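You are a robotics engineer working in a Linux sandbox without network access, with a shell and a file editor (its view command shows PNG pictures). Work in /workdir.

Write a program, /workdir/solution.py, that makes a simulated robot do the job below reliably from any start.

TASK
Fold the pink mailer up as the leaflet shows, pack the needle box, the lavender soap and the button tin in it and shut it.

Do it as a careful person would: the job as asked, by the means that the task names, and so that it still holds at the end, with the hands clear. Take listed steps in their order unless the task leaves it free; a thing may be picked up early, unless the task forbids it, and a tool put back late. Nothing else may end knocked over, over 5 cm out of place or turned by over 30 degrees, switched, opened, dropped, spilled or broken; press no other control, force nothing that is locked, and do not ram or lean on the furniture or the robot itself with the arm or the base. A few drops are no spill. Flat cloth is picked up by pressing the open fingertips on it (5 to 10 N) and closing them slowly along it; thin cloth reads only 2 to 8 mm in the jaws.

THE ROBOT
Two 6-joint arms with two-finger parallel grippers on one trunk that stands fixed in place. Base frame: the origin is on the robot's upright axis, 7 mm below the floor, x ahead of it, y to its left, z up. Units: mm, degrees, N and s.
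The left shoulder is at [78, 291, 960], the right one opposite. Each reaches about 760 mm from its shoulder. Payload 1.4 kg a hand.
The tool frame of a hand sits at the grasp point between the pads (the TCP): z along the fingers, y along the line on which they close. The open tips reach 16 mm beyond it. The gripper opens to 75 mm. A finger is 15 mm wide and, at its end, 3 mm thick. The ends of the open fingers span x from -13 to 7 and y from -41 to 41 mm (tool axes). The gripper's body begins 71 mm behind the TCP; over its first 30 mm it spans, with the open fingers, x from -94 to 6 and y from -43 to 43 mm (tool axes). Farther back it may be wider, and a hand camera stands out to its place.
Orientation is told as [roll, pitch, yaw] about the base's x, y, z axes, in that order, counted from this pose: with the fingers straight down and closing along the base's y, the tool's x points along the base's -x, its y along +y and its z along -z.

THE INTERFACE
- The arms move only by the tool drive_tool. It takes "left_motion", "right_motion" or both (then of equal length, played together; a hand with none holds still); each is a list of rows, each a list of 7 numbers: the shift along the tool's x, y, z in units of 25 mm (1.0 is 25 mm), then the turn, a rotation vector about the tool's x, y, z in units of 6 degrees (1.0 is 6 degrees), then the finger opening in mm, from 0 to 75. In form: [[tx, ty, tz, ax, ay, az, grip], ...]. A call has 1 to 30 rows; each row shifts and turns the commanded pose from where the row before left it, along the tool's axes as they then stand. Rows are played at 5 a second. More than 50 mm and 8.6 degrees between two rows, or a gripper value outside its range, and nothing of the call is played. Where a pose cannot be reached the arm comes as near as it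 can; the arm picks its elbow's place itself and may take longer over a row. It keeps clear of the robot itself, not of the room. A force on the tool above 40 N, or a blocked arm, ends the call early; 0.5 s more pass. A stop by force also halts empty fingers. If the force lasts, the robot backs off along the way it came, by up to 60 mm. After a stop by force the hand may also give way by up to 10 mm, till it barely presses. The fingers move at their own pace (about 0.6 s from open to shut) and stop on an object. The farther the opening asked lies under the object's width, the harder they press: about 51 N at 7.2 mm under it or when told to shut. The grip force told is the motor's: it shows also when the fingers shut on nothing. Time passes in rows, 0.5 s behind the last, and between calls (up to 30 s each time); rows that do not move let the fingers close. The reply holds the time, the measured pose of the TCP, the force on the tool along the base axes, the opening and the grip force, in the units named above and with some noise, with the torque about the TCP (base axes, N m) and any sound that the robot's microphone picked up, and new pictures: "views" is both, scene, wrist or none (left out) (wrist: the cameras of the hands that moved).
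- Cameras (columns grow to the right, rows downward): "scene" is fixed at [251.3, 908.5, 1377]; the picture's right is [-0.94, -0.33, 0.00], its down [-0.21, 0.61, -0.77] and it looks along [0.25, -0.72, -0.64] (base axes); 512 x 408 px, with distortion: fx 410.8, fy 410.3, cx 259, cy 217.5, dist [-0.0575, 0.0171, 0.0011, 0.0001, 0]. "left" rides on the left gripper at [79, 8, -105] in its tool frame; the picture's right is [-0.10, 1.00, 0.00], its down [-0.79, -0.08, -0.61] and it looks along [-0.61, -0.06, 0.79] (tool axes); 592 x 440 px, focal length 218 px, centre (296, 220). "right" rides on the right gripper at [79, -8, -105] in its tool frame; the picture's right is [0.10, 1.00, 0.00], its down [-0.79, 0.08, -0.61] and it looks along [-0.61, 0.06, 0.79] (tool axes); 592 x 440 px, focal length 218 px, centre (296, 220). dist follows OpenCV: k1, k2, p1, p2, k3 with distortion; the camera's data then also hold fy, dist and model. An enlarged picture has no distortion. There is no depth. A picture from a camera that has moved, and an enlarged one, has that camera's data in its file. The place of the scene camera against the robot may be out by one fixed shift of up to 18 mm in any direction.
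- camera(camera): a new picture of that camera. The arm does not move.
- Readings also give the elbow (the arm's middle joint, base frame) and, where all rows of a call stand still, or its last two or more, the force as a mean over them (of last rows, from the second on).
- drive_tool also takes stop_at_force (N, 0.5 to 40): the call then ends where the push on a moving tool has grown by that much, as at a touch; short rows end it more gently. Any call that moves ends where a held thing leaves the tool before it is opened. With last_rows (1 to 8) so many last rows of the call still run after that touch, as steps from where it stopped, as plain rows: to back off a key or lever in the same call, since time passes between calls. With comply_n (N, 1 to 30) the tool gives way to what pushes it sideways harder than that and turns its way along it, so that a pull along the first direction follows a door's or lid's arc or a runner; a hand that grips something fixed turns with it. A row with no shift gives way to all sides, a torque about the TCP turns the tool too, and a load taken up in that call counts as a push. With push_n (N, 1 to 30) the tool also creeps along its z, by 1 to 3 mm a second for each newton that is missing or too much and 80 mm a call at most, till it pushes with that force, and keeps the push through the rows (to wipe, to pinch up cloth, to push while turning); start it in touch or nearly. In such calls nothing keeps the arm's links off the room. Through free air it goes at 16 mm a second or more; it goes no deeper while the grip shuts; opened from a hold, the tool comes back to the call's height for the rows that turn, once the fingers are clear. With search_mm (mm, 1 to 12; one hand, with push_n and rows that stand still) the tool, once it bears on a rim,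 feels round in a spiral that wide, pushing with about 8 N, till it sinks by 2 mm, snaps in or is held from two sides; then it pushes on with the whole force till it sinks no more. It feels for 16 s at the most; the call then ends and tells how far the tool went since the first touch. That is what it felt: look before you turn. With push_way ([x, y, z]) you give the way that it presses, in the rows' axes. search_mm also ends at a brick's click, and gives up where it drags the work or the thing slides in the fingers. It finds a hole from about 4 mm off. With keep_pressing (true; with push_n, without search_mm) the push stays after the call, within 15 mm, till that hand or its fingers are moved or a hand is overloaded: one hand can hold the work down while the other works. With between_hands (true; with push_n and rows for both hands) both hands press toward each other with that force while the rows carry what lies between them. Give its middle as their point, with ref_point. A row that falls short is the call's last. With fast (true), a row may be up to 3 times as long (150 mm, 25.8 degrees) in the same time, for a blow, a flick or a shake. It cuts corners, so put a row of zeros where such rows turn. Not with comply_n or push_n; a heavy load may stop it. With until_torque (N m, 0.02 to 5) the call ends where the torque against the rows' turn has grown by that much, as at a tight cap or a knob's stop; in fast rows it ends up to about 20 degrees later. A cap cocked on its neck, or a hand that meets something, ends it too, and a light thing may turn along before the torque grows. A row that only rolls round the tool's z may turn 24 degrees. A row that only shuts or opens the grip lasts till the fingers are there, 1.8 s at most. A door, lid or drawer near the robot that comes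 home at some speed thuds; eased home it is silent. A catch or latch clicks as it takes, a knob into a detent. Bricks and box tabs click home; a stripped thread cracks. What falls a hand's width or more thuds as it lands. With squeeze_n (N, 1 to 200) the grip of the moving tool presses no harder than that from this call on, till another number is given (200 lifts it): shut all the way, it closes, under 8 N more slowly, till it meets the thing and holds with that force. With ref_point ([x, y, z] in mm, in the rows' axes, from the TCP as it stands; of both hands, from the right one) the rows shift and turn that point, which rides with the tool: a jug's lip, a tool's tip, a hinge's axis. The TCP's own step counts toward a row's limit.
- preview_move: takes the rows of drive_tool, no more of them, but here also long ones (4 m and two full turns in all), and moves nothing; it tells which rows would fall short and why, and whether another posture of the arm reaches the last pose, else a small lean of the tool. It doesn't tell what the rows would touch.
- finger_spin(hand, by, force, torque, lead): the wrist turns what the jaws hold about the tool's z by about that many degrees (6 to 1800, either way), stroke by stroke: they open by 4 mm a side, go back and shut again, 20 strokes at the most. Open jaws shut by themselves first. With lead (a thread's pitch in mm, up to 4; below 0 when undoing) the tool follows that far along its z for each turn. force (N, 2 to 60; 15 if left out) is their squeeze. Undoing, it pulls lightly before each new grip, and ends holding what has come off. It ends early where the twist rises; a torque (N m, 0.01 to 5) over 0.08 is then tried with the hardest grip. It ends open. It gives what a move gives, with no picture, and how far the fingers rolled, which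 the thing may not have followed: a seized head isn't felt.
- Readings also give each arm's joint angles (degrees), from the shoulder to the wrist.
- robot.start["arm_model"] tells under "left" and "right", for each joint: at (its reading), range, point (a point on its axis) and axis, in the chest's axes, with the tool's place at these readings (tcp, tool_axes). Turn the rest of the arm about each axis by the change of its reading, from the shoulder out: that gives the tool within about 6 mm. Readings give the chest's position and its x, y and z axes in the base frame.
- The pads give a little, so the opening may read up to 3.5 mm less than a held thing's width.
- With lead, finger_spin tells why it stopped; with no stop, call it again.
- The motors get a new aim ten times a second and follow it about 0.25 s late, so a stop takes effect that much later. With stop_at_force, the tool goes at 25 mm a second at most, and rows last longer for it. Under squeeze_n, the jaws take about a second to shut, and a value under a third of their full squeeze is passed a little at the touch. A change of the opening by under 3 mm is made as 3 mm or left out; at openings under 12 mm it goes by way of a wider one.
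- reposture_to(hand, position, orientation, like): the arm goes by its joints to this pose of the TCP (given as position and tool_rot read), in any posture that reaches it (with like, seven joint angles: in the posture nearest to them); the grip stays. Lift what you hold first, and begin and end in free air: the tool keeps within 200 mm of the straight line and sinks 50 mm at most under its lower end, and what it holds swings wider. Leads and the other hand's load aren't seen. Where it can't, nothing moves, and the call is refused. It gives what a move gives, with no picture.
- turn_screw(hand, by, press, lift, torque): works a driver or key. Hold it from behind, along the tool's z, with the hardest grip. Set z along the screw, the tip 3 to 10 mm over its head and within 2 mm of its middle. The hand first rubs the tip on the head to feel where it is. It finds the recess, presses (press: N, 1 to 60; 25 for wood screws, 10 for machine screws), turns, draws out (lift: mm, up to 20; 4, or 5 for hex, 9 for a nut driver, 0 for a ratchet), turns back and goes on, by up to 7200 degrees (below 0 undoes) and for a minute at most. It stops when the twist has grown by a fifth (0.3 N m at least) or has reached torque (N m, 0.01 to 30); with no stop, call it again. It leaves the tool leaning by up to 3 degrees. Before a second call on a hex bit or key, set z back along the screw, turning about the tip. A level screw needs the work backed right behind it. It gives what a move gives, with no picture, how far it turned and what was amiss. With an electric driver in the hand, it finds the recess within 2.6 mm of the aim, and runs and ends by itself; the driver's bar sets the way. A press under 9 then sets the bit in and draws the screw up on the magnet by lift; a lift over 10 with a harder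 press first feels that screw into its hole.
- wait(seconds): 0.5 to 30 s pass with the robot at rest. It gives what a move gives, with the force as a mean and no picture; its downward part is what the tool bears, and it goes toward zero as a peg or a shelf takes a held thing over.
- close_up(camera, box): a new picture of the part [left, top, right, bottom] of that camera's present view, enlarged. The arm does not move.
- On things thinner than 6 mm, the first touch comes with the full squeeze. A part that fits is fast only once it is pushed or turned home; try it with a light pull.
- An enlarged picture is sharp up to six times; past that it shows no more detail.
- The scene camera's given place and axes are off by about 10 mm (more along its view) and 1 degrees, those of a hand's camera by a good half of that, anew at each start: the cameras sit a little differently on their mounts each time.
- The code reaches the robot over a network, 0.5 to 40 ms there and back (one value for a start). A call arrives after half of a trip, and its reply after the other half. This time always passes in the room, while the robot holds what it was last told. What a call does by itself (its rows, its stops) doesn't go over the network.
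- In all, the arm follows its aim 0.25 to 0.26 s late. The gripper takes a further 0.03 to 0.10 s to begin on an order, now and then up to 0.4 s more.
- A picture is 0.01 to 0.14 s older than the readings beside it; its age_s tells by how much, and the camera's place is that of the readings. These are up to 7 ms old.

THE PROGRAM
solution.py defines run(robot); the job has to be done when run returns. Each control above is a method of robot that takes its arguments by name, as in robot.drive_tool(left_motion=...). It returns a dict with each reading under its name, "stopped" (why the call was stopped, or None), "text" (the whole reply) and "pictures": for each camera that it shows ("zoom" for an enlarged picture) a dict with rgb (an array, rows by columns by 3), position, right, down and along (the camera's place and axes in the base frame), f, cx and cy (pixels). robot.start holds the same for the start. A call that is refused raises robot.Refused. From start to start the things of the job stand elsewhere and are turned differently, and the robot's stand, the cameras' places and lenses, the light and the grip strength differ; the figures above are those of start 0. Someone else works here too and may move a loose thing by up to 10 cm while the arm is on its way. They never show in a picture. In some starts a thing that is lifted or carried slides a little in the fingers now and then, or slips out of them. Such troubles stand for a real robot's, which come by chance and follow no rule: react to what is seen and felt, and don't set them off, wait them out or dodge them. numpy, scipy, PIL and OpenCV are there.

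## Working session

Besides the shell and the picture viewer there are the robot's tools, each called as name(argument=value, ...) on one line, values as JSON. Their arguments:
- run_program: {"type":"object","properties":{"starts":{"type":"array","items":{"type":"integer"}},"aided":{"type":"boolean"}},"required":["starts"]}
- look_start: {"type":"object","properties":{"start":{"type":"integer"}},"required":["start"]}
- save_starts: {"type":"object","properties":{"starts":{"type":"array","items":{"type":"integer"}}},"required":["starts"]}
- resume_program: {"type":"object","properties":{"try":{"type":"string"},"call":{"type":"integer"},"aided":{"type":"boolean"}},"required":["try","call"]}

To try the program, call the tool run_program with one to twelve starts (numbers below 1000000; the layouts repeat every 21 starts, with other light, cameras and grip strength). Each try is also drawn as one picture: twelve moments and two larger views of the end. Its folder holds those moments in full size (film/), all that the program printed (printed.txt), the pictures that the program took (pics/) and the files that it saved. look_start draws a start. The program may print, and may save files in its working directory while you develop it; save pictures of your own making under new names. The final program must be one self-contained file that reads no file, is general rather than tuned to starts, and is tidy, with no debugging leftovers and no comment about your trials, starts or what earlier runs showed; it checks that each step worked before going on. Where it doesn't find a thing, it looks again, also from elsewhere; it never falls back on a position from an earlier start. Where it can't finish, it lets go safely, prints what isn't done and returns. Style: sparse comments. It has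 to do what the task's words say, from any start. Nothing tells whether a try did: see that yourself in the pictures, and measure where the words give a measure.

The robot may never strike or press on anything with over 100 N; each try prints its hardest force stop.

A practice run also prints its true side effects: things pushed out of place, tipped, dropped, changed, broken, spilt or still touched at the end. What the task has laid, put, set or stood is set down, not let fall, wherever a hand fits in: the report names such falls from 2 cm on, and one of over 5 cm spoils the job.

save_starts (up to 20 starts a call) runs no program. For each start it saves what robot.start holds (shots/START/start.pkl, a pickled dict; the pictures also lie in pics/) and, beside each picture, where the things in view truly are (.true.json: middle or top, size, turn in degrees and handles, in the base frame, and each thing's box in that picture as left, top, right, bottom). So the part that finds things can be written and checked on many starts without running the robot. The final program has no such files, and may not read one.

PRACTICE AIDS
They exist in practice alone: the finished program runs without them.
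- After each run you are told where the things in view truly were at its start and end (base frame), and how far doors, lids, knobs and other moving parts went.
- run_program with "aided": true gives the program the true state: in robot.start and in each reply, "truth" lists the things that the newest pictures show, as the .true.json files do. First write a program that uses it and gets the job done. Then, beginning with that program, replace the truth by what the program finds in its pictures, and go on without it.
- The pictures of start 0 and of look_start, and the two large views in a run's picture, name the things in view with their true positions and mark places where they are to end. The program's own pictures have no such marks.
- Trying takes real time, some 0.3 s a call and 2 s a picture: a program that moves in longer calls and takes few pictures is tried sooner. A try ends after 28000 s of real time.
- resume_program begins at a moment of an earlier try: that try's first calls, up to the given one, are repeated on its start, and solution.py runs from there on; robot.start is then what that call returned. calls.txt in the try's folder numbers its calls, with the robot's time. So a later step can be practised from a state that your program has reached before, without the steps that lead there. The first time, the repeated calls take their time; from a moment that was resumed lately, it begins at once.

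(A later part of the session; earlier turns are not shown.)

```bash
cd /workdir && ./lg.sh 094 7 | cut -c1-900 | tail -12; ./lg.sh 094 12 | cut -c1-900 | tail -10
```

```text
>> raise_side 1 plan 2 r == 376 front=84 o+=44 t+=3
>> roll_side 1 plan 11 r 383 .hook r 78,28,62 e -4,3,7 F 2,-1,3 w42.2 [387, 78] y-103 front=92 back=70 fe-=88 fe+=90 be+=91 o+=90 t+=16 i+=100|386 .back l -98,13,39 e -3,-5,-4 F 1,4,13 w2.6 [385, 75] y-101 back=92 fe-=82 be-=91 be+=89 o+=85 t+=10 i+=118|388 .down r 87,28,55 e 2,3,15 F 0,-5,14 w36.2 t+=4 i+=125|390 .down r 88,28,51 e 3,3,23 F 2,-5,12 w36.5 |TROUBLE an inner wall does not go down|## STOP 391 stopped in row 3 (right hand): the held thing l the tool|== 400 [378, 85] y-106 be-=81 fe+=84 be+=82 o+=49 i+=78
>> roll_side 1 B [425 65 -90] 12 1|S [425 65 -90] 1 l|406 slid l -10,-5,46 e -1,0,-1 F -3,-4,1 w2.6 [434, 56] y-92 t1 front=86 back=70 o+=48|== 413 [434, 56] y-91 ~ o+=42(48)|plan 12 r 418 .hook r 79,25,61 e -3,0,6 F 5,-4,5 w46.1 [434, 61] y-91 front=92 fe-=91 fe+=89 be+=92 o+=87 t+=2 i+=114|421 .back l -100,11,37 e -5,-7,-7 F -0,2,11 w2.6 [431, 60] y-89 fe-=82 be-=88 be+=89 t+=8 i+=120|## STOP 422 stopped in row 3 (right hand): the held thing l the tool|424 .down r 87,26,44 e 2,1,5 F -1,-0,5 w33.6 back=91 o+=89 i+=133|426 .down r 90,25,31 e 5,0,3 F -4,2,0 w33.6 o+=90 t+=14 i+=139|## STOP 427 stopped in row 5 (right hand): the held thing l the tool|429 .down r 94,21,15 e -1,-5,3 F 1,1,15 w9.0 [431, 59] y-89 t+=60 i+=120|433 .g13 r 94,18,11 e -1,-8,-1 F 2,-4,26 w13.8 t+=69 i+=106|438 .front l -99,-25,44 e -4,-7,1 F -1,-2,14 w2.6 [432, 60] y-89 back=82 fe-=92 be-=81 i+=108|442 .g16 r 93,20
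>> start_side -1 plan 10 l == 481 
>> raise_side -1 plan 3 l == 498 be-=84 o-=47 t-=2 i-=28
>> roll_side -1 plan 16 l 503 .hook l -86,21,52 e -4,-4,-3 F -2,-4,2 w39.0 front=89 fe-=89 be-=89 o-=86 t-=15 i-=118|505 .down l -92,21,37 e -7,-4,-2 F 1,-1,4 w32.3 o-=90 i-=137|507 .down l -92,22,25 e -7,-3,-3 F 1,1,4 w34.6 |## STOP 508 stopped in row 4 (left hand): the held thing l the tool|510 .down l -96,20,14 e -1,-6,2 F -1,3,16 w9.3 t-=72 i-=108|## 512 heard: click, click|513 .g13 l -99,16,5 e -4,-10,-7 F -1,-2,28 w12.8 t-=93 i-=88|== 523 
>> pack needle box TROUBLE the needle box is not to be seen|== 556 
>> pack needle box B [395 110 -90] 21 6|S [395 110 -90] 1 l|== 572 [402, 98] y-92 |B [410 140 -75] 4 17|S [410 140 -75] 1 l|== 581 [419, 128] y-77 |plan 4 r off [2.6 -6 -0.7] 0 held [2 5 -7] above [5 5 -3] put [-56 4 9] -2 0 == 607 [420, 127] y-77 
>> pack lavender soap B [350 -70 -100] 29 10|S [350 -25 -100] 1 l|== 622 [359, -30] y-101 |S [350 -70 -100] 1 r|== 634 [355, -81] y-101 |B None 21 29|plan 27 l off [10.6 -3.3 1.7] -3 TROUBLE the l hand does not reach [648 -28 763]|== 646 
>> pack lavender soap B None 21 29|plan 27 l TROUBLE the lavender soap is not where it was|== 664 
>> pack lavender soap B [365 -55 -115] 29 16|S [365 -55 -115] 1 r|TROUBLE row 1 (row 1: the arm would meet the other arm; short by 10.0 mm and 0.0 degrees)|== 684 [371, -66] y-117 ~ tuck=4(-1)
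>> pack lavender soap B None 18 29|plan 24 l off [13.9 4.2 1.6] -2 TROUBLE the l hand does not reach [649 -25 763]|== 701 [371, -65] y-117 |Stopped: pack keeps failing Not done: packing the lavender soap, packing the button tin, shutting the mailer|DONE|
>> start_side 1 plan 9 r == 308 i+=26
>> raise_side 1 plan 2 r == 325 front=81 fe+=82 o+=44 t+=8 i+=28
>> roll_side 1 plan 12 r 330 .hook r 82,31,59 e -1,6,4 F 1,-3,2 w40.4 [395, -3] y-98 back=73 fe-=88 fe+=90 be+=91 o+=90 t+=24 i+=99|333 .back l -99,19,42 e -4,0,-1 F -0,4,12 w2.5 [395, -2] y-97 back=91 fe-=82 be-=93 be+=89 o+=86 t+=17 i+=114|## STOP 334 stopped in row 3 (right hand): the held thing l the tool|336 .down r 88,29,40 e 3,4,1 F -1,-1,3 w34.6 o+=89 i+=132|338 .down r 91,27,29 e 7,2,1 F -2,1,4 w34.6 t+=20 i+=136|## STOP 339 stopped in row 4 (right hand): the held thing l the tool|341 .down r 94,24,16 e -1,-1,4 F 5,-2,18 w8.9 [395, -3] y-97 t+=65 i+=115|345 .g13 r 95,21,10 e 0,-5,-2 F 2,-0,27 w15.8 t+=71 i+=102|350 .front l -105,-30,43 e -10,-12,-0 F -3,-5,15 w2.8 [395, -2] y-97 front=91 back=82 fe-=89 be-=82 i+=105|354 .g16 r 95,23,12 e 0,-3,-1 F 0,-2,26 w16.2 i+=109|358 .back l -100,14,39 e -5,-4,-5 F 2,2,12 w2.5 [395, -1] y-97 back=90 fe-=82 be-=92 t+=73 i+=107|## 361 heard: 
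>> start_side -1 plan 9 l == 385 front=90 i-=35
>> raise_side -1 plan 3 l == 402 be-=85 o-=43 i-=38
>> roll_side -1 plan 14 l 407 .hook l -85,25,52 e -3,-0,-3 F -3,-3,1 w41.0 fe-=89 be-=89 o-=86 t-=11 i-=122|409 .down l -90,24,38 e -5,-1,-2 F 2,-1,3 w31.4 o-=90 i-=141|411 .down l -89,24,26 e -4,-1,-2 F 2,-1,4 w34.6 t-=13|## STOP 412 stopped in row 4 (left hand): the held thing l the tool|414 .down l -95,22,16 e 0,-4,3 F -4,-1,20 w11.5 t-=69 i-=109|## 416 heard: click, click|417 .g13 l -99,21,10 e -4,-5,-3 F -0,-2,26 w12.8 t-=93 i-=87|== 427 
>> pack needle box plan 2 r TROUBLE the needle box is not where it was|== 446 
>> pack needle box plan 2 r TROUBLE the needle box is not where it was|== 463 
>> pack needle box B None -4 29|plan 2 r TROUBLE the needle box is not where it was|== 481 
>> pack needle box B None -4 29|plan 2 r TROUBLE the needle box is not where it was|== 498 |Stopped: pack keeps failing Not done: packing the needle box, packing the lavender soap, packing the button tin, shutting the mailer|DONE|
```

```bash
cd /workdir && for s in 3 7 12; do ./lg.sh 094 $s | grep roll_side | cut -c1-1200; done
```

```text
>> roll_side 1 plan 12 r 348 .hook r 77,30,66 e -5,5,11 F 3,-2,4 w40.5 [403, 191] y-89 front=92 back=69 fe-=89 fe+=90 be+=92 o+=90 t+=32 i+=82|351 .back l -96,12,40 e -1,-6,-4 F -0,1,12 w2.4 [401, 184] y-87 fe-=81 be-=89 be+=89 o+=86 t+=23 i+=110|## STOP 352 stopped in row 3 (right hand): the held thing l the tool|354 .down r 89,26,43 e 4,1,3 F -3,-1,4 w33.0 back=91 o+=89 t+=20 i+=126|356 .down r 93,22,25 e 8,-3,-3 F -5,1,1 w33.0 o+=90 t+=27 i+=132|358 .down r 99,15,14 e 4,-11,2 F 5,-2,15 w15.3 [400, 184] y-87 t+=65 i+=115|## 360 heard: click, click|362 .g13 r 102,16,8 e 7,-10,-4 F -0,-1,24 w12.6 [400, 183] y-87 t+=93 i+=88|== 372 [401, 182] y-86 be-=82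 ~ tuck=4(-1)
>> roll_side -1 plan 19 l 407 .hook l -85,19,51 e -2,-6,-4 F 0,-5,2 w41.4 [402, 182] y-86 back=89 fe-=89 be-=89 o-=87 t-=15 i-=114|409 .down l -90,20,37 e -5,-5,-2 F 1,-0,2 w33.0 o-=90 t-=13 i-=135|411 .down l -91,21,25 e -6,-4,-3 F 1,-0,3 w33.0 t-=14 i-=139|## STOP 412 stopped in row 4 (left hand): the held thing l the tool|414 .down l -95,22,14 e 0,-4,2 F -5,-1,22 w14.1 t-=69 i-=106|417 .g13 l -97,18,10 e -2,-8,-3 F -4,-5,33 w14.4 |## 420 heard: click, click|421 .g16 l -95,17,8 e -0,-9,-5 F 0,-3,28 w15.9 t-=90 i-=90|== 431 
>> roll_side 1 plan 11 r 383 .hook r 78,28,62 e -4,3,7 F 2,-1,3 w42.2 [387, 78] y-103 front=92 back=70 fe-=88 fe+=90 be+=91 o+=90 t+=16 i+=100|386 .back l -98,13,39 e -3,-5,-4 F 1,4,13 w2.6 [385, 75] y-101 back=92 fe-=82 be-=91 be+=89 o+=85 t+=10 i+=118|388 .down r 87,28,55 e 2,3,15 F 0,-5,14 w36.2 t+=4 i+=125|390 .down r 88,28,51 e 3,3,23 F 2,-5,12 w36.5 |TROUBLE an inner wall does not go down|## STOP 391 stopped in row 3 (right hand): the held thing l the tool|== 400 [378, 85] y-106 be-=81 fe+=84 be+=82 o+=49 i+=78
>> roll_side 1 B [425 65 -90] 12 1|S [425 65 -90] 1 l|406 slid l -10,-5,46 e -1,0,-1 F -3,-4,1 w2.6 [434, 56] y-92 t1 front=86 back=70 o+=48|== 413 [434, 56] y-91 ~ o+=42(48)|plan 12 r 418 .hook r 79,25,61 e -3,0,6 F 5,-4,5 w46.1 [434, 61] y-91 front=92 fe-=91 fe+=89 be+=92 o+=87 t+=2 i+=114|421 .back l -100,11,37 e -5,-7,-7 F -0,2,11 w2.6 [431, 60] y-89 fe-=82 be-=88 be+=89 t+=8 i+=120|## STOP 422 stopped in row 3 (right hand): the held thing l the tool|424 .down r 87,26,44 e 2,1,5 F -1,-0,5 w33.6 back=91 o+=89 i+=133|426 .down r 90,25,31 e 5,0,3 F -4,2,0 w33.6 o+=90 t+=14 i+=139|## STOP 427 stopped in row 5 (right hand): the held thing l the tool|429 .down r 94,21,15 e -1,-5,3 F 1,1,15 w9.0 [431, 59] y-89 t+=60 i+=120|433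 .g13 r 94,18,11 e -1,-8,-1 F 2,-4,26 w13.8 t+=69 i+=106|438 .front l -99,-25,44 e -4,-7,1 F -1,-2,14 w2.6 [432, 60] y-89 back=82 fe-=92 be-=81 i+=108|442 .g16 r 93,20,11 e -2,-6,-1 F 1,-0,26 w17.3 t+=74 i+=98|446 .back l -101,13,39 e -6,-5,-4 F -0,4,12 w2.6 back=91 fe-=82 be-=89|450 .g13 r 96,20,12 e 1,-6,-0 F 1,-3,26 w12.8 t+=70 i+=109|454 .front l -100,-26,44 e -5,-8,0 F -1,-4,14 w2.6 [432, 61] y-89 back=89 fe-=93 be-=81 t+=73 i+=107|## 457 heard: click, click
>> roll_side -1 plan 16 l 503 .hook l -86,21,52 e -4,-4,-3 F -2,-4,2 w39.0 front=89 fe-=89 be-=89 o-=86 t-=15 i-=118|505 .down l -92,21,37 e -7,-4,-2 F 1,-1,4 w32.3 o-=90 i-=137|507 .down l -92,22,25 e -7,-3,-3 F 1,1,4 w34.6 |## STOP 508 stopped in row 4 (left hand): the held thing l the tool|510 .down l -96,20,14 e -1,-6,2 F -1,3,16 w9.3 t-=72 i-=108|## 512 heard: click, click|513 .g13 l -99,16,5 e -4,-10,-7 F -1,-2,28 w12.8 t-=93 i-=88|== 523 
>> roll_side 1 plan 12 r 330 .hook r 82,31,59 e -1,6,4 F 1,-3,2 w40.4 [395, -3] y-98 back=73 fe-=88 fe+=90 be+=91 o+=90 t+=24 i+=99|333 .back l -99,19,42 e -4,0,-1 F -0,4,12 w2.5 [395, -2] y-97 back=91 fe-=82 be-=93 be+=89 o+=86 t+=17 i+=114|## STOP 334 stopped in row 3 (right hand): the held thing l the tool|336 .down r 88,29,40 e 3,4,1 F -1,-1,3 w34.6 o+=89 i+=132|338 .down r 91,27,29 e 7,2,1 F -2,1,4 w34.6 t+=20 i+=136|## STOP 339 stopped in row 4 (right hand): the held thing l the tool|341 .down r 94,24,16 e -1,-1,4 F 5,-2,18 w8.9 [395, -3] y-97 t+=65 i+=115|345 .g13 r 95,21,10 e 0,-5,-2 F 2,-0,27 w15.8 t+=71 i+=102|350 .front l -105,-30,43 e -10,-12,-0 F -3,-5,15 w2.8 [395, -2] y-97 front=91 back=82 fe-=89 be-=82 i+=105|354 .g16 r 95,23,12 e 0,-3,-1 F 0,-2,26 w16.2 i+=109|358 .back l -100,14,39 e -5,-4,-5 F 2,2,12 w2.5 [395, -1] y-97 back=90 fe-=82 be-=92 t+=73 i+=107|##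 361 heard: click, click|362 .g13 r 97,24,11 e 2,-1,-1 F -2,-1,26 w13.0 [395, -2] y-97 t+=92 i+=88|== 371 [410, -13] y-87 be-=82
>> roll_side -1 plan 14 l 407 .hook l -85,25,52 e -3,-0,-3 F -3,-3,1 w41.0 fe-=89 be-=89 o-=86 t-=11 i-=122|409 .down l -90,24,38 e -5,-1,-2 F 2,-1,3 w31.4 o-=90 i-=141|411 .down l -89,24,26 e -4,-1,-2 F 2,-1,4 w34.6 t-=13|## STOP 412 stopped in row 4 (left hand): the held thing l the tool|414 .down l -95,22,16 e 0,-4,3 F -4,-1,20 w11.5 t-=69 i-=109|## 416 heard: click, click|417 .g13 l -99,21,10 e -4,-5,-3 F -0,-2,26 w12.8 t-=93 i-=87|== 427 
```

```bash
cd /workdir && cat exp/ed.py
python3 - <<'EOT'
import sys; sys.path.insert(0,'exp')
from ed import *
sub('src/55_strokes.py','''def straddling(shape, side, outside, gap, inside, lean):''','''def straddling(shape, side, outside, gap, inside, lean, inward=0):''')
sub('src/55_strokes.py','''shape=shape, push=2.5 * axes[:, 2], step=8, rows=2)''','''shape=shape, push=2.5 * axes[:, 2] - shape.way(side * inward, 0), step=8, rows=2)''')
sub('src/70_job.py','''((87, 12, 112), 20, 0, 45, 38), ((87, 14, 130), 36, 0, 50, 38), ((87, 20, 130), 50, 0, 56, 38))]''','''((88, 12, 112), 20, 0, 45, 38, 2), ((89, 14, 130), 36, 0, 50, 38, 4), ((89, 20, 130), 50, 0, 56, 38, 3))]''')
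sub('src/70_job.py','''    def press_home(self, arm, path, open_side):''','''    def ease(self, wall):
        """Lead the clasped wall back from its stop: there it would stand under the side's top."""
        arm, outward = self.holder, self.mailer.way(0, 0.8 if wall == 'back' else -0.8, 0.6)
        self.rig.move(arm, dict(push=-4 * Z, rows=3))
        self.note(arm, '.light')  # DEBUG
        stop = arm.tip
        for _ in range(10):
            left = 4.5 - (arm.tip - stop) @ outward
            if left < 1:
                break
            self.rig.move(arm, dict(at=arm.aim[0] + 0.7 * left * outward, push=arm.push / 2))
            self.note(arm, '.ease')  # DEBUG

    def press_home(self, arm, path, open_side):''')
sub('src/70_job.py','''            if open_side:
                self.rig.move(self.holder, dict(at=self.holder.tip + 3 * Z, push=0 * Z, rows=3))
''','''            if open_side:
                self.ease(wall)
''')
sub('src/70_job.py','''        for wall, grip in ('back', 13),''','''        if open_side:
            self.ease('front')
        for wall, grip in ('back', 13),''')
open('exp/dbg.py','a').write('''def precise(side=1):
    global show
    def show(rig,arm,m,tag=''):
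        I=lambda v,k=0:','.join(f'{x:.{k}f}' for x in v);S=rig.robot;t=S.T['pink mailer']
        A=lambda n:(f"{S.T[n]['now']:.1f}" if S.T[n]['n']>=S.moved else '?')
        print(S.n+getattr(rig,'n0',0),tag,arm.side[0],I(m.local(arm.tip),1),'e',I((arm.tip-arm.aim[0])@m.axes),'F',I(arm.felt@m.axes),f'w{arm.width:.0f} |',I(t['centre'][:2]),f"{t['yaw']:.0f}",t['tilt'] or '','| f',A('front'),'b',A('back'),'oti',*[A(c) for c in side_panels(side)[:3]])
''')
EOT
./mk.sh '094_start11/465' 'precise();H.roll_side(1)'
```

```text
def sub(path,a,b):
    s=open(path).read();assert s.count(a)==1,(path,a,s.count(a));open(path,'w').write(s.replace(a,b))
def between(path,a,b,new):
    s=open(path).read();i=s.index(a);j=s.index(b,i) if b else len(s);open(path,'w').write(s[:i]+new+s[j:])
```

resume_program(try="094_start11", call=465, aided=true)

```text
start 11: the program ran to its end; ended at 1290 s after 21 calls; force stops 0; side effects: swap box left back ear is still touched; swap box right side is still touched; swap box right inner is still touched; picture: runs/095_start11/film.png
truly, at the start (base frame, mm): pink mailer middle [363.0, 178.0, 736.0], turned -151.0 degrees; needle box middle [429.0, -196.0, 750.0], turned 81.0 degrees; pink mailer inside top [365.0, 174.0, 737.0], turned -151.0 degrees; lavender soap middle [336.0, -175.0, 751.0], turned 72.0 degrees; button tin middle [521.0, -217.0, 751.0], turned 77.0 degrees; pink mailer right outer wall middle [245.0, 112.0, 736.0], turned to -0.0 degrees (shut 90.0, open 0.0); pink mailer right back ear middle [302.0, 39.0, 736.0], turned to 0.0 degrees (shut 90.0, open 0.0); narrow cream board middle [429.0, -196.0, 738.0], turned 77.0 degrees; pink mailer right wall top middle [210.0, 93.0, 736.0],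 turned to -0.0 degrees (shut 90.0, open 0.0); pink mailer back wall middle [408.0, 96.0, 736.0], turned to -0.0 degrees (shut 90.0, open 0.0); pink mailer right lid wing middle [352.0, -39.0, 736.0], turned to 0.0 degrees (shut 90.0, open 0.0); pink mailer right front ear middle [213.0, 200.0, 736.0], turned to -0.0 degrees (shut 90.0, open 0.0); pink mailer right inner wall middle [176.0, 74.0, 736.0], turned to -0.0 degrees (shut 90.0, open 0.0); pink mailer front wall middle [318.0, 259.0, 736.0], turned to 0.0 degrees (shut 90.0, open 0.0); pink mailer tuck flap middle [495.0, -61.0, 736.0], turned to -0.0 degrees (shut 90.0, open 0.0); pink mailer lid middle [452.0, 16.0, 736.0], turned to -0.0 degrees (shut 90.0, open 0.0)
truly, at the end (base frame, mm): pink mailer middle [391.0, 154.0, 736.0], turned -80.0 degrees; pink mailer inside top [395.0, 155.0, 737.0], turned -80.0 degrees; lavender soap middle [336.0, -175.0, 751.0], turned 72.0 degrees; button tin middle [495.0, -203.0, 751.0], turned 75.0 degrees; pink mailer right wall top middle [407.0, 59.0, 812.0], turned to 5.3 degrees (shut 90.0, open 0.0); pink mailer left back ear middle [414.0, 255.0, 776.0], turned to 89.0 degrees (shut 90.0, open 0.0); pink mailer right inner wall middle [402.0, 93.0, 804.0], turned to 103.1 degrees (shut 90.0, open 0.0); pink mailer right outer wall middle [407.0, 58.0, 773.0], turned to 90.8 degrees (shut 90.0, open 0.0); pink mailer right back ear middle [447.0, 81.0, 775.0], turned to 120.4 degrees (shut 90.0, open 0.0); pink mailer left front ear middle [344.0, 246.0, 771.0], turned to 81.8 degrees (shut 90.0, open 0.0); pink mailer right front ear middle [373.0, 64.0, 771.0], turned to 109.5 degrees (shut 90.0, open 0.0); pink mailer left outer wall middle [368.0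, 287.0, 736.0], turned to 0.1 degrees (shut 90.0, open 0.0); pink mailer left lid wing middle [487.0, 286.0, 840.0], turned to -0.0 degrees (shut 90.0, open 0.0); pink mailer left wall top middle [362.0, 327.0, 736.0], turned to 0.1 degrees (shut 90.0, open 0.0); pink mailer back wall middle [455.0, 165.0, 772.0], turned to 76.9 degrees (shut 90.0, open 0.0); pink mailer right lid wing middle [525.0, 61.0, 840.0], turned to 0.1 degrees (shut 90.0, open 0.0)
truly, parts that move: pink mailer right outer wall turns from 90 (shut) to 0 (open) degrees: -0 at the start, -5 to 90.8 on the way, 90.8 at the end; pink mailer right back ear turns from 90 (shut) to 0 (open) degrees: 0 at the start, -22 to 141.3 on the way, 120.4 at the end; pink mailer right wall top turns from 90 (shut) to 0 (open) degrees: -0 at the start, -7 to 17.1 on the way, 5.3 at the end; pink mailer back wall turns from 90 (shut) to 0 (open) degrees: -0 at the start, -0.9 to 146.4 on the way, 76.9 at the end; pink mailer right lid wing turns from 90 (shut) to 0 (open) degrees: 0 at the start, -1.4 to 7.3 on the way, 0.1 at the end; pink mailer right front ear turns from 90 (shut) to 0 (open) degrees: -0 at the start, -68.1 to 144.5 on the way, 109.5 at the end; pink mailer right inner wall turns from 90 (shut) to 0 (open) degrees: -0 at the start, -1.5 to 128 on the way, 103.1 at the end; pink mailer front wall turns from 90 (shut) to 0 (open) degrees: 0 at the start, 0 to 158.3 on the way, 90.6 at the end
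486 .down r 74.2,36.2,68.0 e -9,11,29 F 4,-4,15 w38 | 391,154 -80  | f ? b 76.9 oti 90.8 5.3 103.1
GAVE UP an inner wall does not go down
```

```bash
cd /workdir && cat runs/095_start11/log.txt; ./lg.sh 094 11 | cut -c1-420 | head -16
```

```text
plan 11 right 469 .hook r 72.9,34.0,69.2 e -8,9,14 F 5,-4,5 w45 | 390,157 -81  | f 91.8 b 71.7 oti 87.0 2.2 106.1
471 .light l -99.7,-20.8,43.2 e -5,-3,-0 F -1,-3,8 w2 | 390,157 -81  | f 91.8 b 71.6 oti 87.3 2.2 106.0
   ## STOP 7 stopped in row 1 (right hand): the held thing left the tool; the commanded pose is now the measured one
474 .ease l -98.8,-22.3,43.4 e -4,-2,-2 F -1,3,-1 w2 | 389,157 -81  | f 91.3 b 72.7 oti 89.7 5.6 102.3
476 .ease l -98.1,-23.3,43.6 e -3,-1,-3 F 0,4,-3 w2 | 389,157 -80  | f 91.4 b 72.7 oti 89.8 5.7 102.2
478 .ease l -97.5,-24.1,44.5 e -3,-0,-3 F -0,4,-3 w2 | 389,156 -80  | f 91.2 b 72.9 oti 90.1 5.8 102.2
480 .ease l -96.9,-24.2,45.6 e -2,0,-3 F -1,5,-3 w2 | 389,156 -80 1 | f 90.8 b 72.9 oti 90.3 5.8 102.2
484 .back l -101.5,34.3,48.8 e -7,16,5 F -2,2,11 w2 | 390,154 -81  | f ? b 76.7 oti 90.4 10.3 97.9
486 .down r 74.2,36.2,68.0 e -9,11,29 F 4,-4,15 w38 | 391,154 -80  | f ? b 76.9 oti 90.8 5.3 103.1
GAVE UP an inner wall does not go down
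--- runs/094_start11
 calibrate 0.56 0.85|bias [8.1 -1.9 1.4] -0.2 [371.1 176.1 737.4] y-151.2 things [-4.5 -1.5 0.5] 1 [-4.2 1 0.2] 1 [-2.9 -1.5 1.3] 58|plan 9 r calibrate 0.68 0.84|bias [10.3 -3.5 -0.8] -0.5 [373.3 174.5 735.2] y-151.5 things [-2.5 -4.5 1 ] -2 [0.5 -1.2 -0.1] -0 [-3.2 -3.8 0.2] 13
>> start_lid plan 9 r == 92 [363, 178] y-151 lid=12
>> start_front plan 3 r == 109 front=9 lid=17 t+=-2
>> start_front B None 3 29|plan 9 r TROUBLE row 29 (row 29: the arm would meet the robot's body; short by 10.0 mm and 2.0 degrees)|== 119 [361, 184] y-149 
>> start_front B None 1 29|plan 7 r == 137 [362, 183] y-149 front=14
>> fold_front plan 8 l == 159 [362, 183] y-150 front=88 fe-=-32 fe+=-32
>> raise_back plan 3 r == 176 [362, 186] y-150 back=25 lid=19
>> raise_back plan 2 r == 192 back=35
>> fold_back B [395 140 -120] 11 1|S [395 140 -120] 1 l|== 201 [381, 144] y-120 back=33|plan 12 r == 219 [377, 147] y-120 front=78 back=73 lid=-37 fe-=-28 be-=-7 be+=-7 t+=0 ~ tuck=5(-1)
>> fold_ear front 1 plan 20 r == 239 front=88 fe+=54
>> fold_ear front 1 plan 13 r == 258 fe+=81
>> fold_ear back 1 B [410 140 -80] 20 1|S [410 170 -100] 1 l|== 269 [397, 174] y-100 front=86|plan 21 r == 288 [399, 174] y-99 be+=53
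>> fold_ear back 1 B [350 125 -60] 10 14|S [350 125 -60] 1 l|== 298 [338, 132] y-59 front=85|plan 10 r == 320 [340, 132] y-59 fe+=69 be+=78 ~ fe+=80(69)
>> fold_ear front -1 B [410 140 -80] 11 1|S [410 140 -80] 1 l|== 330 [399, 142] y-79 front=83|plan 12 l == 350 [398, 142] y-79 front=78
>> fold_ear front -1 plan 11 l == 370 
```

```bash
cd /workdir && ./lg.sh 094 11 | cut -c1-1000 | sed -n 17,22p; ls runs/095_start11/pics | tail -12; python3 mont.py v/a.png 2 1 $(ls runs/095_start11/pics/*right.png | tail -2) $(ls runs/095_start11/pics/*left.png | tail -1) $(ls runs/095_start11/film/* | tail -1)
```

```text
>> fold_ear front -1 B None 5 29|plan 11 l == 391 [398, 141] y-79 front=88 fe-=82
>> fold_ear back -1 plan 13 l == 412 [399, 142] y-79 lid=-40 fe-=71 be-=80
>> start_side 1 plan 10 r == 425 i+=26
>> raise_side 1 plan 1 r == 441 front=79 fe+=81 o+=45 t+=3 i+=30
>> roll_side 1 plan 12 r 448 .hook r 77,32,66 e -5,7,10 F 3,-4,5 w41.0 [397, 147] y-81 front=92 back=68 fe-=89 fe+=90 be+=91 o+=90 t+=17 i+=95|451 .back l -98,15,38 e -3,-3,-6 F -0,3,11 w2.3 [395, 144] y-79 back=92 fe-=82 be-=90 o+=85 t+=13 i+=116|453 .down r 85,28,53 e 0,3,13 F -0,-3,12 w37.8 t+=6 i+=124|455 .down r 86,29,48 e 1,4,20 F -0,-2,10 w37.8 o+=87|TROUBLE an inner wall does not go down|## STOP 456 stopped in row 4 (right hand): the held thing l the tool|== 465 [385, 150] y-84 front=89 be-=80 fe+=85 be+=78 o+=49 i+=76 ~ fe+=80(85)
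>> roll_side 1 plan 12 r 469 .hook r 77,32,68 e -5,7,13 F 4,-4,6 w48.4 [389, 156] y-82 front=92 back=70 fe-=93 fe+=89 be+=100 o+=84 t+=2 i+=107|472 .back l -99,20,41 e -4,2,-2 F -1,1,11 w2.3 [389, 152] y-81 fe-=82 be-=88 be+=89 t+=11 i+=116|474 .down r 91,28,39 e 6,3,0 F -1,0,4 w33.9 back=89 o+=90 t+=14 i+=139|476 .down r 90,27,30 e 5,2,2 F -5,3,-0 w33.9 t+=16|## STOP 477 stopped in row 5 (right hand): the held thing l the tool|479 .down r 94,24,15 e -1,-2,3 F 4,-2,14 w9.4 [389, 151] y-82 back=91 t+=67 i+=113|483 .g13 r 96,22,13 e 1,-3,0 F 2,-2,25 w12.9 [389, 151] y-81 t+=70 i+=108|488 .front l -96,-27,45 e -1,-9,2 F -1,-6,18 w2.3 [390, 152] y-82 back=87 fe-=93 be-=80 i+=110|492 .g16 r 95,23,13 e -0,-3,1 F 2,-1,24 w15.6 front=90 back=82|496 .back l -99,16,40 e -4,-2,-3 F -1,0,12 w2.3 back=91 fe-=82 be-=89|500 .g13 r 96,25,14 e 1,-1,1 F 2,-2,25 w12.9 |504 .front l -98,-27,46 e -3,-9,3 F 0,-5,17 w2.3 [390, 153] y-82 fe-=92 be-=80|508 .g16 r 94,24,14 e -1,-1,1 F 1,-2,25 w15.6 back=82|== 5
530_left.json
530_left.png
532_left.json
532_left.png
534_left.json
534_left.png
536_left.json
536_left.png
540_left.json
540_left.png
542_right.json
542_right.png
```

View /workdir/v/a.png

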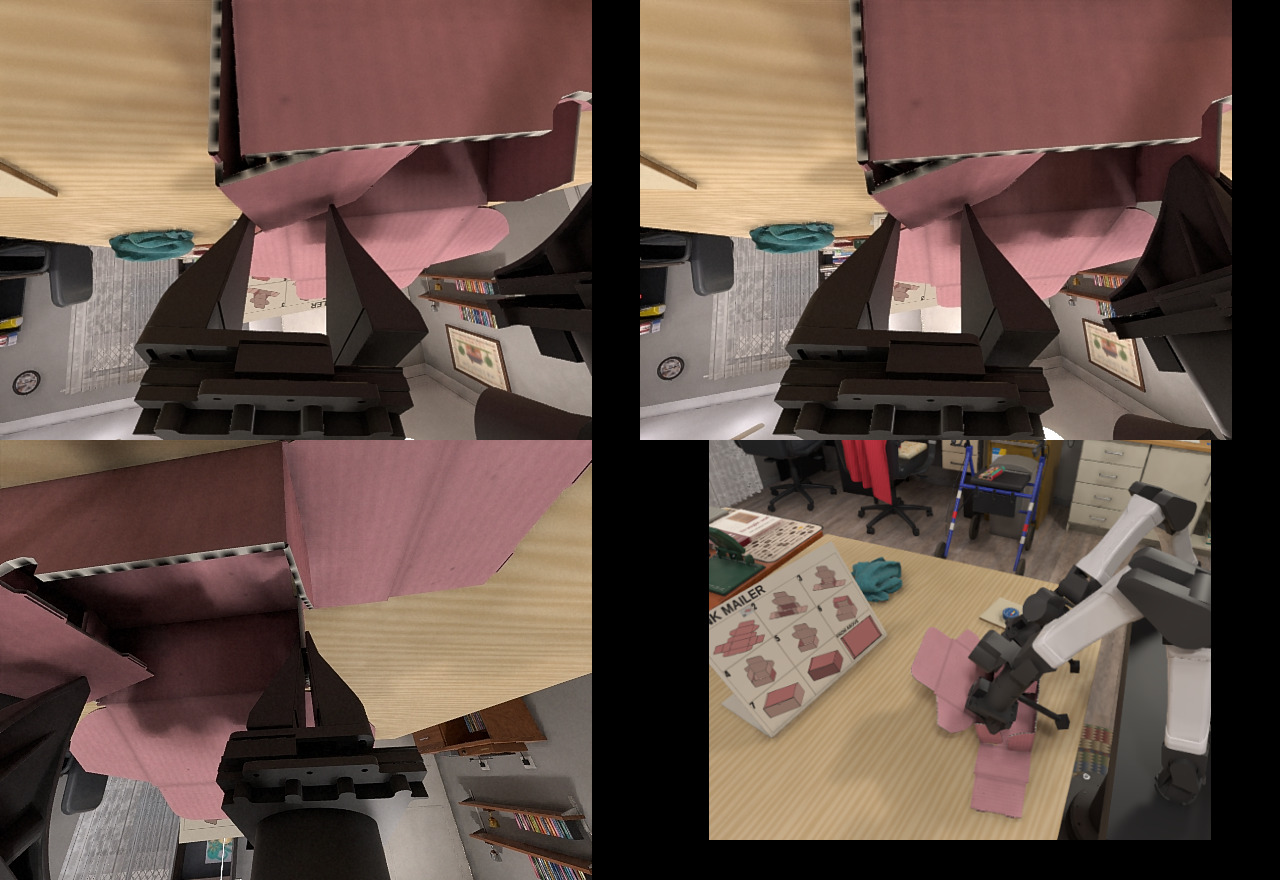

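```bash
cd /workdir && ./mk.sh '094_start11/441' 'precise();H.roll_side(1)'
```

```text
(no output)
```

resume_program(try="094_start11", call=441, aided=true)

```text
start 11: the program ran to its end; ended at 1264 s after 43 calls; force stops 0; side effects: none; picture: runs/096_start11/film.png
truly, at the start (base frame, mm): pink mailer middle [363.0, 178.0, 736.0], turned -151.0 degrees; needle box middle [429.0, -196.0, 750.0], turned 81.0 degrees; pink mailer inside top [365.0, 174.0, 737.0], turned -151.0 degrees; lavender soap middle [336.0, -175.0, 751.0], turned 72.0 degrees; button tin middle [521.0, -217.0, 751.0], turned 77.0 degrees; pink mailer right outer wall middle [245.0, 112.0, 736.0], turned to -0.0 degrees (shut 90.0, open 0.0); pink mailer right back ear middle [302.0, 39.0, 736.0], turned to 0.0 degrees (shut 90.0, open 0.0); narrow cream board middle [429.0, -196.0, 738.0], turned 77.0 degrees; pink mailer right wall top middle [210.0, 93.0, 736.0], turned to -0.0 degrees (shut 90.0, open 0.0); pink mailer back wall middle [408.0, 96.0, 736.0], turned to -0.0 degrees (shut 90.0, open 0.0); pink mailer right lid wing middle [352.0, -39.0, 736.0], turned to 0.0 degrees (shut 90.0, open 0.0); pink mailer right front ear middle [213.0, 200.0, 736.0], turned to -0.0 degrees (shut 90.0, open 0.0); pink mailer right inner wall middle [176.0, 74.0, 736.0], turned to -0.0 degrees (shut 90.0, open 0.0); pink mailer front wall middle [318.0, 259.0, 736.0], turned to 0.0 degrees (shut 90.0, open 0.0); pink mailer tuck flap middle [495.0, -61.0, 736.0], turned to -0.0 degrees (shut 90.0, open 0.0); pink mailer lid middle [452.0, 16.0, 736.0], turned to -0.0 degrees (shut 90.0, open 0.0)
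truly, at the end (base frame, mm): pink mailer middle [395.0, 142.0, 736.0], turned -78.0 degrees; needle box middle [429.0, -196.0, 750.0], turned 81.0 degrees; pink mailer inside top [399.0, 143.0, 737.0], turned -78.0 degrees; lavender soap middle [336.0, -175.0, 751.0], turned 72.0 degrees; button tin middle [495.0, -203.0, 751.0], turned 75.0 degrees; pink mailer right wall top middle [415.0, 49.0, 809.0], turned to 91.0 degrees (shut 90.0, open 0.0); pink mailer left lid wing middle [461.0, 273.0, 851.0], turned to -0.0 degrees (shut 90.0, open 0.0); pink mailer right lid wing middle [509.0, 50.0, 851.0], turned to 0.1 degrees (shut 90.0, open 0.0); pink mailer right outer wall middle [416.0, 46.0, 773.0], turned to 89.6 degrees (shut 90.0, open 0.0); pink mailer right inner wall middle [415.0, 53.0, 773.0], turned to 88.4 degrees (shut 90.0, open 0.0); pink mailer left front ear middle [344.0, 232.0, 771.0], turned to 81.8 degrees (shut 90.0, open 0.0); pink mailer right back ear middle [446.0, 56.0, 771.0], turned to 89.5 degrees (shut 90.0, open 0.0); pink mailer lid middle [485.0, 162.0, 851.0], turned to -39.7 degrees (shut 90.0, open 0.0); pink mailer left back ear middle [406.0, 246.0, 771.0], turned to 80.7 degrees (shut 90.0, open 0.0); pink mailer tuck flap middle [540.0, 173.0, 918.0], turned to -1.2 degrees (shut 90.0, open 0.0); pink mailer front wall middle [340.0, 131.0, 772.0], turned to 90.3 degrees (shut 90.0, open 0.0)
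truly, parts that move: pink mailer right outer wall turns from 90 (shut) to 0 (open) degrees: -0 at the start, -5 to 90.4 on the way, 89.6 at the end; pink mailer right back ear turns from 90 (shut) to 0 (open) degrees: 0 at the start, -22 to 141.3 on the way, 89.5 at the end; pink mailer right wall top turns from 90 (shut) to 0 (open) degrees: -0 at the start, -7 to 91.7 on the way, 91 at the end; pink mailer back wall turns from 90 (shut) to 0 (open) degrees: -0 at the start, -0.9 to 146.4 on the way, 90 at the end; pink mailer right lid wing turns from 90 (shut) to 0 (open) degrees: 0 at the start, -1.4 to 7.3 on the way, 0.1 at the end; pink mailer right front ear turns from 90 (shut) to 0 (open) degrees: -0 at the start, -68.1 to 144.5 on the way, 89.5 at the end; pink mailer right inner wall turns from 90 (shut) to 0 (open) degrees: -0 at the start, -1.5 to 136.5 on the way, 88.4 at the end; pink mailer front wall turns from 90 (shut) to 0 (open) degrees: 0 at the start, 0 to 158.3 on the way, 90.3 at the end
== 484 [395, 142, 736] y-78 lid=-40 fe-=82 be-=81 fe+=90 be+=90 o+=90 t+=91 i+=88 ~ xy[ 5. -1.]
DONE
```

```bash
cd /workdir && cut -c1-130 runs/096_start11/log.txt
```

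```text
plan 12 right 446 .hook r 74.8,30.3,64.9 e -6,5,10 F 5,-7,5 w42 | 396,146 -81  | f 91.5 b 68.2 oti 90.4 17.0 95.7
448 .light l -100.8,-23.9,42.7 e -6,-6,-1 F -2,-4,8 w2 | 396,146 -81  | f 91.5 b 68.2 oti 90.4 17.0 96.7
450 .ease l -100.7,-25.1,43.2 e -6,-4,-2 F -1,4,1 w2 | 396,146 -81  | f 91.1 b 68.2 oti 90.0 15.8 110.1
452 .ease l -99.5,-26.5,43.0 e -4,-4,-4 F 0,3,-1 w2 | 395,145 -81  | f 91.2 b 68.2 oti 89.5 14.8 111.3
454 .ease l -98.5,-28.2,43.9 e -4,-4,-4 F -0,4,-2 w2 | 395,144 -80  | f 91.3 b 68.2 oti 88.9 14.2 111.5
457 .back l -99.3,12.9,37.8 e -4,-5,-6 F 0,1,10 w2 | 392,144 -79  | f ? b 91.4 oti 87.4 13.1 114.4
459 .down r 79.0,28.5,43.6 e -5,3,5 F 2,-1,5 w32 | 392,144 -79  | f ? b 91.3 oti 90.3 13.3 131.1
461 .down r 81.6,28.5,32.6 e -2,3,5 F -2,2,2 w32 | 392,144 -79  | f ? b 91.3 oti 90.0 14.0 136.5
463 .down r 90.9,25.8,16.4 e -4,-0,4 F 3,0,13 w15 | 392,144 -79  | f ? b 91.2 oti 90.4 51.3 124.2
465 .light l -99.2,14.0,38.0 e -4,-4,-6 F -1,2,2 w2 | 392,144 -79  | f ? b 91.2 oti 90.4 59.3 120.1
467 .ease l -98.7,14.9,40.6 e -4,-6,-5 F -2,-3,2 w2 | 392,144 -79 1 | f ? b 90.8 oti 90.3 67.2 112.7
469 .ease l -99.5,15.6,41.2 e -5,-6,-5 F -1,-5,-0 w2 | 392,144 -79 1 | f ? b 90.6 oti 90.3 70.4 109.6
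471 .ease l -99.5,15.6,41.3 e -5,-7,-6 F -2,-3,-1 w2 | 392,144 -79 1 | f ? b 90.6 oti 90.3 70.9 109.1
473 .ease l -99.4,16.7,42.4 e -4,-7,-5 F -2,-5,0 w2 | 392,144 -79 1 | f ? b 90.2 oti 90.3 72.5 107.6
   ## 34 heard: click, click
476 .g13 r 94.2,24.4,11.0 e -1,-1,-1 F 0,-2,24 w13 | 393,144 -79 1 | f ? b 90.1 oti 89.7 91.6 88.8
== 484 [395, 142, 736] y-78 lid=-40 fe-=82 be-=81 fe+=90 be+=90 o+=90 t+=91 i+=88 ~ xy[ 5. -1.]
DONE
```

```bash
cd /workdir
python3 - <<'EOT'
import sys; sys.path.insert(0,'exp')
from ed import *
between('src/70_job.py','    def ease(self, wall):','    def press_home','''    def ease(self, wall):
        """Turn the clasped wall back from its stop: there it would stand under the side's top."""
        v, (tip, axes) = 1 if wall == 'back' else -1, self.holder.aim
        crease, back = self.mailer.at(0, v * HALF_DEPTH, 0), turn(self.mailer.way(-v * 5, 0))
        self.rig.move(self.holder, dict(push=-4 * Z, rows=2))
        self.note(self.holder, '.light')  # DEBUG
        print(turn_of(self.holder.pose[1] @ axes.T) @ self.mailer.axes)  # DEBUG
        self.rig.move(self.holder, dict(at=crease + back @ (tip - crease), axes=back @ self.holder.pose[1], rows=3))
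        self.note(self.holder, '.ease')  # DEBUG
        print(turn_of(self.holder.pose[1] @ axes.T) @ self.mailer.axes)  # DEBUG

''')
sub('exp/dbg.py',"    if not DRY: H.rig.view(arm if tag[0]=='.' else None)","    if not DRY: H.rig.view(arm if tag[0]=='.' and not PRECISE else None)")
sub('exp/dbg.py',"DRY=False","DRY=PRECISE=False")
sub('exp/dbg.py',"    global show\n","    global show,PRECISE;PRECISE=True\n")
EOT
./mk.sh '094_start11/441' 'precise();H.roll_side(1)'
```

```text
(no output)
```

resume_program(try="094_start11", call=441, aided=true)

```text
start 11: the program ran to its end; ended at 1312 s after 68 calls; force stops 0; side effects: none; picture: runs/097_start11/film.png
truly, at the start (base frame, mm): pink mailer middle [363.0, 178.0, 736.0], turned -151.0 degrees; needle box middle [429.0, -196.0, 750.0], turned 81.0 degrees; pink mailer inside top [365.0, 174.0, 737.0], turned -151.0 degrees; lavender soap middle [336.0, -175.0, 751.0], turned 72.0 degrees; button tin middle [521.0, -217.0, 751.0], turned 77.0 degrees; pink mailer right outer wall middle [245.0, 112.0, 736.0], turned to -0.0 degrees (shut 90.0, open 0.0); pink mailer right back ear middle [302.0, 39.0, 736.0], turned to 0.0 degrees (shut 90.0, open 0.0); narrow cream board middle [429.0, -196.0, 738.0], turned 77.0 degrees; pink mailer right wall top middle [210.0, 93.0, 736.0], turned to -0.0 degrees (shut 90.0, open 0.0); pink mailer back wall middle [408.0, 96.0, 736.0], turned to -0.0 degrees (shut 90.0, open 0.0); pink mailer right lid wing middle [352.0, -39.0, 736.0], turned to 0.0 degrees (shut 90.0, open 0.0); pink mailer right front ear middle [213.0, 200.0, 736.0], turned to -0.0 degrees (shut 90.0, open 0.0); pink mailer right inner wall middle [176.0, 74.0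, 736.0], turned to -0.0 degrees (shut 90.0, open 0.0); pink mailer front wall middle [318.0, 259.0, 736.0], turned to 0.0 degrees (shut 90.0, open 0.0); pink mailer tuck flap middle [495.0, -61.0, 736.0], turned to -0.0 degrees (shut 90.0, open 0.0); pink mailer lid middle [452.0, 16.0, 736.0], turned to -0.0 degrees (shut 90.0, open 0.0)
truly, at the end (base frame, mm): pink mailer middle [399.0, 145.0, 736.0], turned -80.0 degrees; needle box middle [429.0, -196.0, 750.0], turned 81.0 degrees; pink mailer inside top [403.0, 145.0, 737.0], turned -80.0 degrees; lavender soap middle [336.0, -175.0, 751.0], turned 72.0 degrees; button tin middle [495.0, -203.0, 751.0], turned 75.0 degrees; pink mailer right wall top middle [416.0, 51.0, 809.0], turned to 88.9 degrees (shut 90.0, open 0.0); pink mailer right lid wing middle [514.0, 49.0, 849.0], turned to 0.1 degrees (shut 90.0, open 0.0); pink mailer left lid wing middle [474.0, 274.0, 849.0], turned to -0.0 degrees (shut 90.0, open 0.0); pink mailer right front ear middle [384.0, 45.0, 772.0], turned to 89.5 degrees (shut 90.0, open 0.0); pink mailer right outer wall middle [417.0, 48.0, 773.0], turned to 89.6 degrees (shut 90.0, open 0.0); pink mailer right inner wall middle [415.0, 55.0, 773.0], turned to 90.5 degrees (shut 90.0, open 0.0); pink mailer left front ear middle [350.0, 236.0, 772.0], turned to 81.9 degrees (shut 90.0, open 0.0); pink mailer right back ear middle [448.0, 57.0, 772.0], turned to 89.5 degrees (shut 90.0, open 0.0); pink mailer left back ear middle [414.0, 248.0, 772.0], turned to 80.5 degrees (shut 90.0, open 0.0); pink mailer lid middle [495.0, 162.0, 850.0], turned to -39.6 degrees (shut 90.0, open 0.0); pink mailer front wall middle [343.0, 135.0, 772.0], turned to 88.3 degrees (shut 90.0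, open 0.0)
truly, parts that move: pink mailer right outer wall turns from 90 (shut) to 0 (open) degrees: -0 at the start, -0 to 90.4 on the way, 89.6 at the end; pink mailer right back ear turns from 90 (shut) to 0 (open) degrees: 0 at the start, 0 to 90.9 on the way, 89.5 at the end; pink mailer right wall top turns from 90 (shut) to 0 (open) degrees: -0 at the start, -0 to 89.9 on the way, 88.9 at the end; pink mailer back wall turns from 90 (shut) to 0 (open) degrees: -0 at the start, -0 to 91.4 on the way, 87.4 at the end; pink mailer right lid wing turns from 90 (shut) to 0 (open) degrees: 0 at the start, 0 to 0.1 on the way, 0.1 at the end; pink mailer right front ear turns from 90 (shut) to 0 (open) degrees: -0 at the start, -0 to 93.1 on the way, 89.5 at the end; pink mailer right inner wall turns from 90 (shut) to 0 (open) degrees: -0 at the start, -0 to 134.6 on the way, 90.5 at the end; pink mailer front wall turns from 90 (shut) to 0 (open) degrees: 0 at the start, 0 to 92.5 on the way, 88.3 at the end
== 509 [399, 145, 736] y-80 front=88 lid=-40 fe-=82 be-=80 fe+=90 be+=90 o+=90 t+=89 i+=90
DONE
```

```bash
cd /workdir && cut -c1-130 runs/097_start11/log.txt
```

```text
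plan 12 right 448 .hook r 74.9,29.0,63.8 e -6,4,9 F 5,-4,6 w42 | 399,146 -81  | f 91.5 b 68.4 oti 90.4 17.5 97.0
450 .light l -100.5,-21.8,43.0 e -5,-4,-1 F -2,-4,7 w2 | 399,146 -81  | f 91.5 b 68.4 oti 90.4 17.5 97.8
[-1.2  0.9 -0.2]
452 .ease l -100.4,-25.1,44.7 e -5,-3,-2 F -1,4,4 w2 | 399,146 -81  | f 87.5 b 68.4 oti 89.2 16.1 110.3
[ 3.1  1.5 -0.1]
455 .back l -99.9,12.1,35.7 e -5,-6,-8 F 0,4,10 w2 | 395,145 -79  | f ? b 91.4 oti 86.5 14.3 115.7
457 .down r 79.0,27.2,45.1 e -5,2,6 F 1,-1,7 w34 | 395,145 -79  | f ? b 91.3 oti 88.7 12.9 129.2
459 .down r 81.4,29.5,36.4 e -2,4,9 F -1,2,2 w34 | 395,145 -79  | f ? b 91.3 oti 89.6 12.7 134.6
461 .down r 89.0,26.3,17.0 e -6,0,5 F 3,-0,14 w18 | 395,145 -79  | f ? b 91.2 oti 90.4 45.8 126.2
463 .light l -99.4,13.3,36.2 e -4,-5,-7 F -0,2,-0 w2 | 395,145 -79  | f ? b 91.2 oti 90.4 59.0 120.2
[-0.7  0.6  0.6]
465 .ease l -97.9,16.9,37.8 e -3,-5,-9 F -1,-5,-1 w3 | 398,144 -80  | f ? b 90.9 oti 90.3 60.8 118.8
[-6.7  1.1  1.1]
468 .g13 r 93.7,24.9,11.9 e -1,-1,-1 F 0,2,26 w15 | 397,144 -80  | f ? b 90.4 oti 90.3 71.1 102.5
472 .front l -100.7,-26.2,43.2 e -6,-8,-0 F -2,-6,16 w2 | 398,146 -80  | f 91.1 b 82.0 oti 89.7 70.6 104.4
474 .light l -100.6,-25.7,43.3 e -6,-8,-0 F -4,-5,7 w2 | 398,146 -80  | f 91.1 b 82.0 oti 89.7 70.6 104.5
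[-1.7  1.3  0.4]
476 .ease l -100.0,-28.2,44.9 e -5,-6,-2 F -2,4,3 w3 | 398,146 -80  | f 88.0 b 82.0 oti 89.7 70.6 104.5
[1.6 1.9 0.4]
479 .g16 r 93.1,26.6,12.9 e -2,1,1 F 1,-1,24 w16 | 398,146 -80  | f 87.9 b 82.2 oti 90.0 69.5 109.3
483 .back l -99.3,14.9,38.3 e -4,-3,-5 F -0,3,12 w2 | 398,146 -80  | f ? b 91.1 oti 90.2 72.2 107.9
485 .light l -98.7,15.6,38.5 e -4,-3,-5 F -2,1,2 w2 | 398,146 -80  | f ? b 91.1 oti 90.2 72.2 107.9
[-0.3  0.6  0.5]
487 .ease l -98.8,19.6,42.6 e -4,-3,-4 F -2,-5,3 w2 | 398,146 -80  | f ? b 85.9 oti 90.3 72.2 107.9
[-5.6  1.2  1.3]
490 .g13 r 93.6,27.2,13.7 e -1,1,1 F 2,-2,24 w13 | 398,145 -80  | f ? b 85.8 oti 90.3 69.1 109.5
494 .front l -101.7,-26.1,43.4 e -7,-8,-0 F -4,-5,16 w2 | 398,147 -80  | f 91.1 b 85.4 oti 89.9 73.5 106.7
496 .light l -101.5,-25.6,43.4 e -7,-7,-0 F -2,-6,7 w2 | 398,147 -80  | f 91.1 b 85.4 oti 89.9 73.5 106.7
[-1.6  1.4  0.3]
498 .ease l -101.2,-28.2,44.9 e -6,-6,-2 F -2,3,4 w3 | 398,147 -80  | f 88.3 b 85.4 oti 89.9 73.5 106.7
[1.7 2.1 0.3]
   ## 59 heard: click, click
501 .g16 r 92.4,27.5,11.4 e -3,2,-1 F -1,-1,22 w16 | 398,147 -80  | f 88.2 b 86.6 oti 89.6 86.0 94.3
== 509 [399, 145, 736] y-80 front=88 lid=-40 fe-=82 be-=80 fe+=90 be+=90 o+=90 t+=89 i+=90
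DONE
```

```bash
cd /workdir
python3 - <<'EOT'
import sys; sys.path.insert(0,'exp')
from ed import *
between('src/70_job.py','''            if open_side:
                self.ease(wall)''','''        self.rig.move(arm, dict(grip=24, rows=8))''','''            self.rig.move(arm, dict(push=-9 * Z, spot=PALM_EDGE, grip=0, rows=7), squeeze_n=30)
            self.note(arm, '.squeeze')  # DEBUG
            self.rig.move(arm, dict(push=-14 * Z, rows=3), squeeze_n=3)
            self.note(arm, '.soft')  # DEBUG
            if open_side:
                self.ease(wall)
            self.rig.move(arm, dict(push=-25 * Z, rows=4), dict(rows=4))
            self.note(arm, '.palm')  # DEBUG
            if self.rig.clicks < clicks + 2:
                self.rig.move(arm, dict(grip=grip, rows=7))
                self.note(arm, f'.g{grip}')  # DEBUG
            if self.rig.clicks >= clicks + 2:
                break
            self.rig.move(arm, dict(push=-11 * Z, grip=0, rows=5), squeeze_n=8)
''')
s=open('src/70_job.py').read()
s=''.join(l for l in s.splitlines(True) if 'print(turn_of(self.holder' not in l and "'.light'" not in l)
open('src/70_job.py','w').write(s)
EOT
./mk.sh '094_start11/441' 'precise();H.roll_side(1)'
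```

```text
(no output)
```

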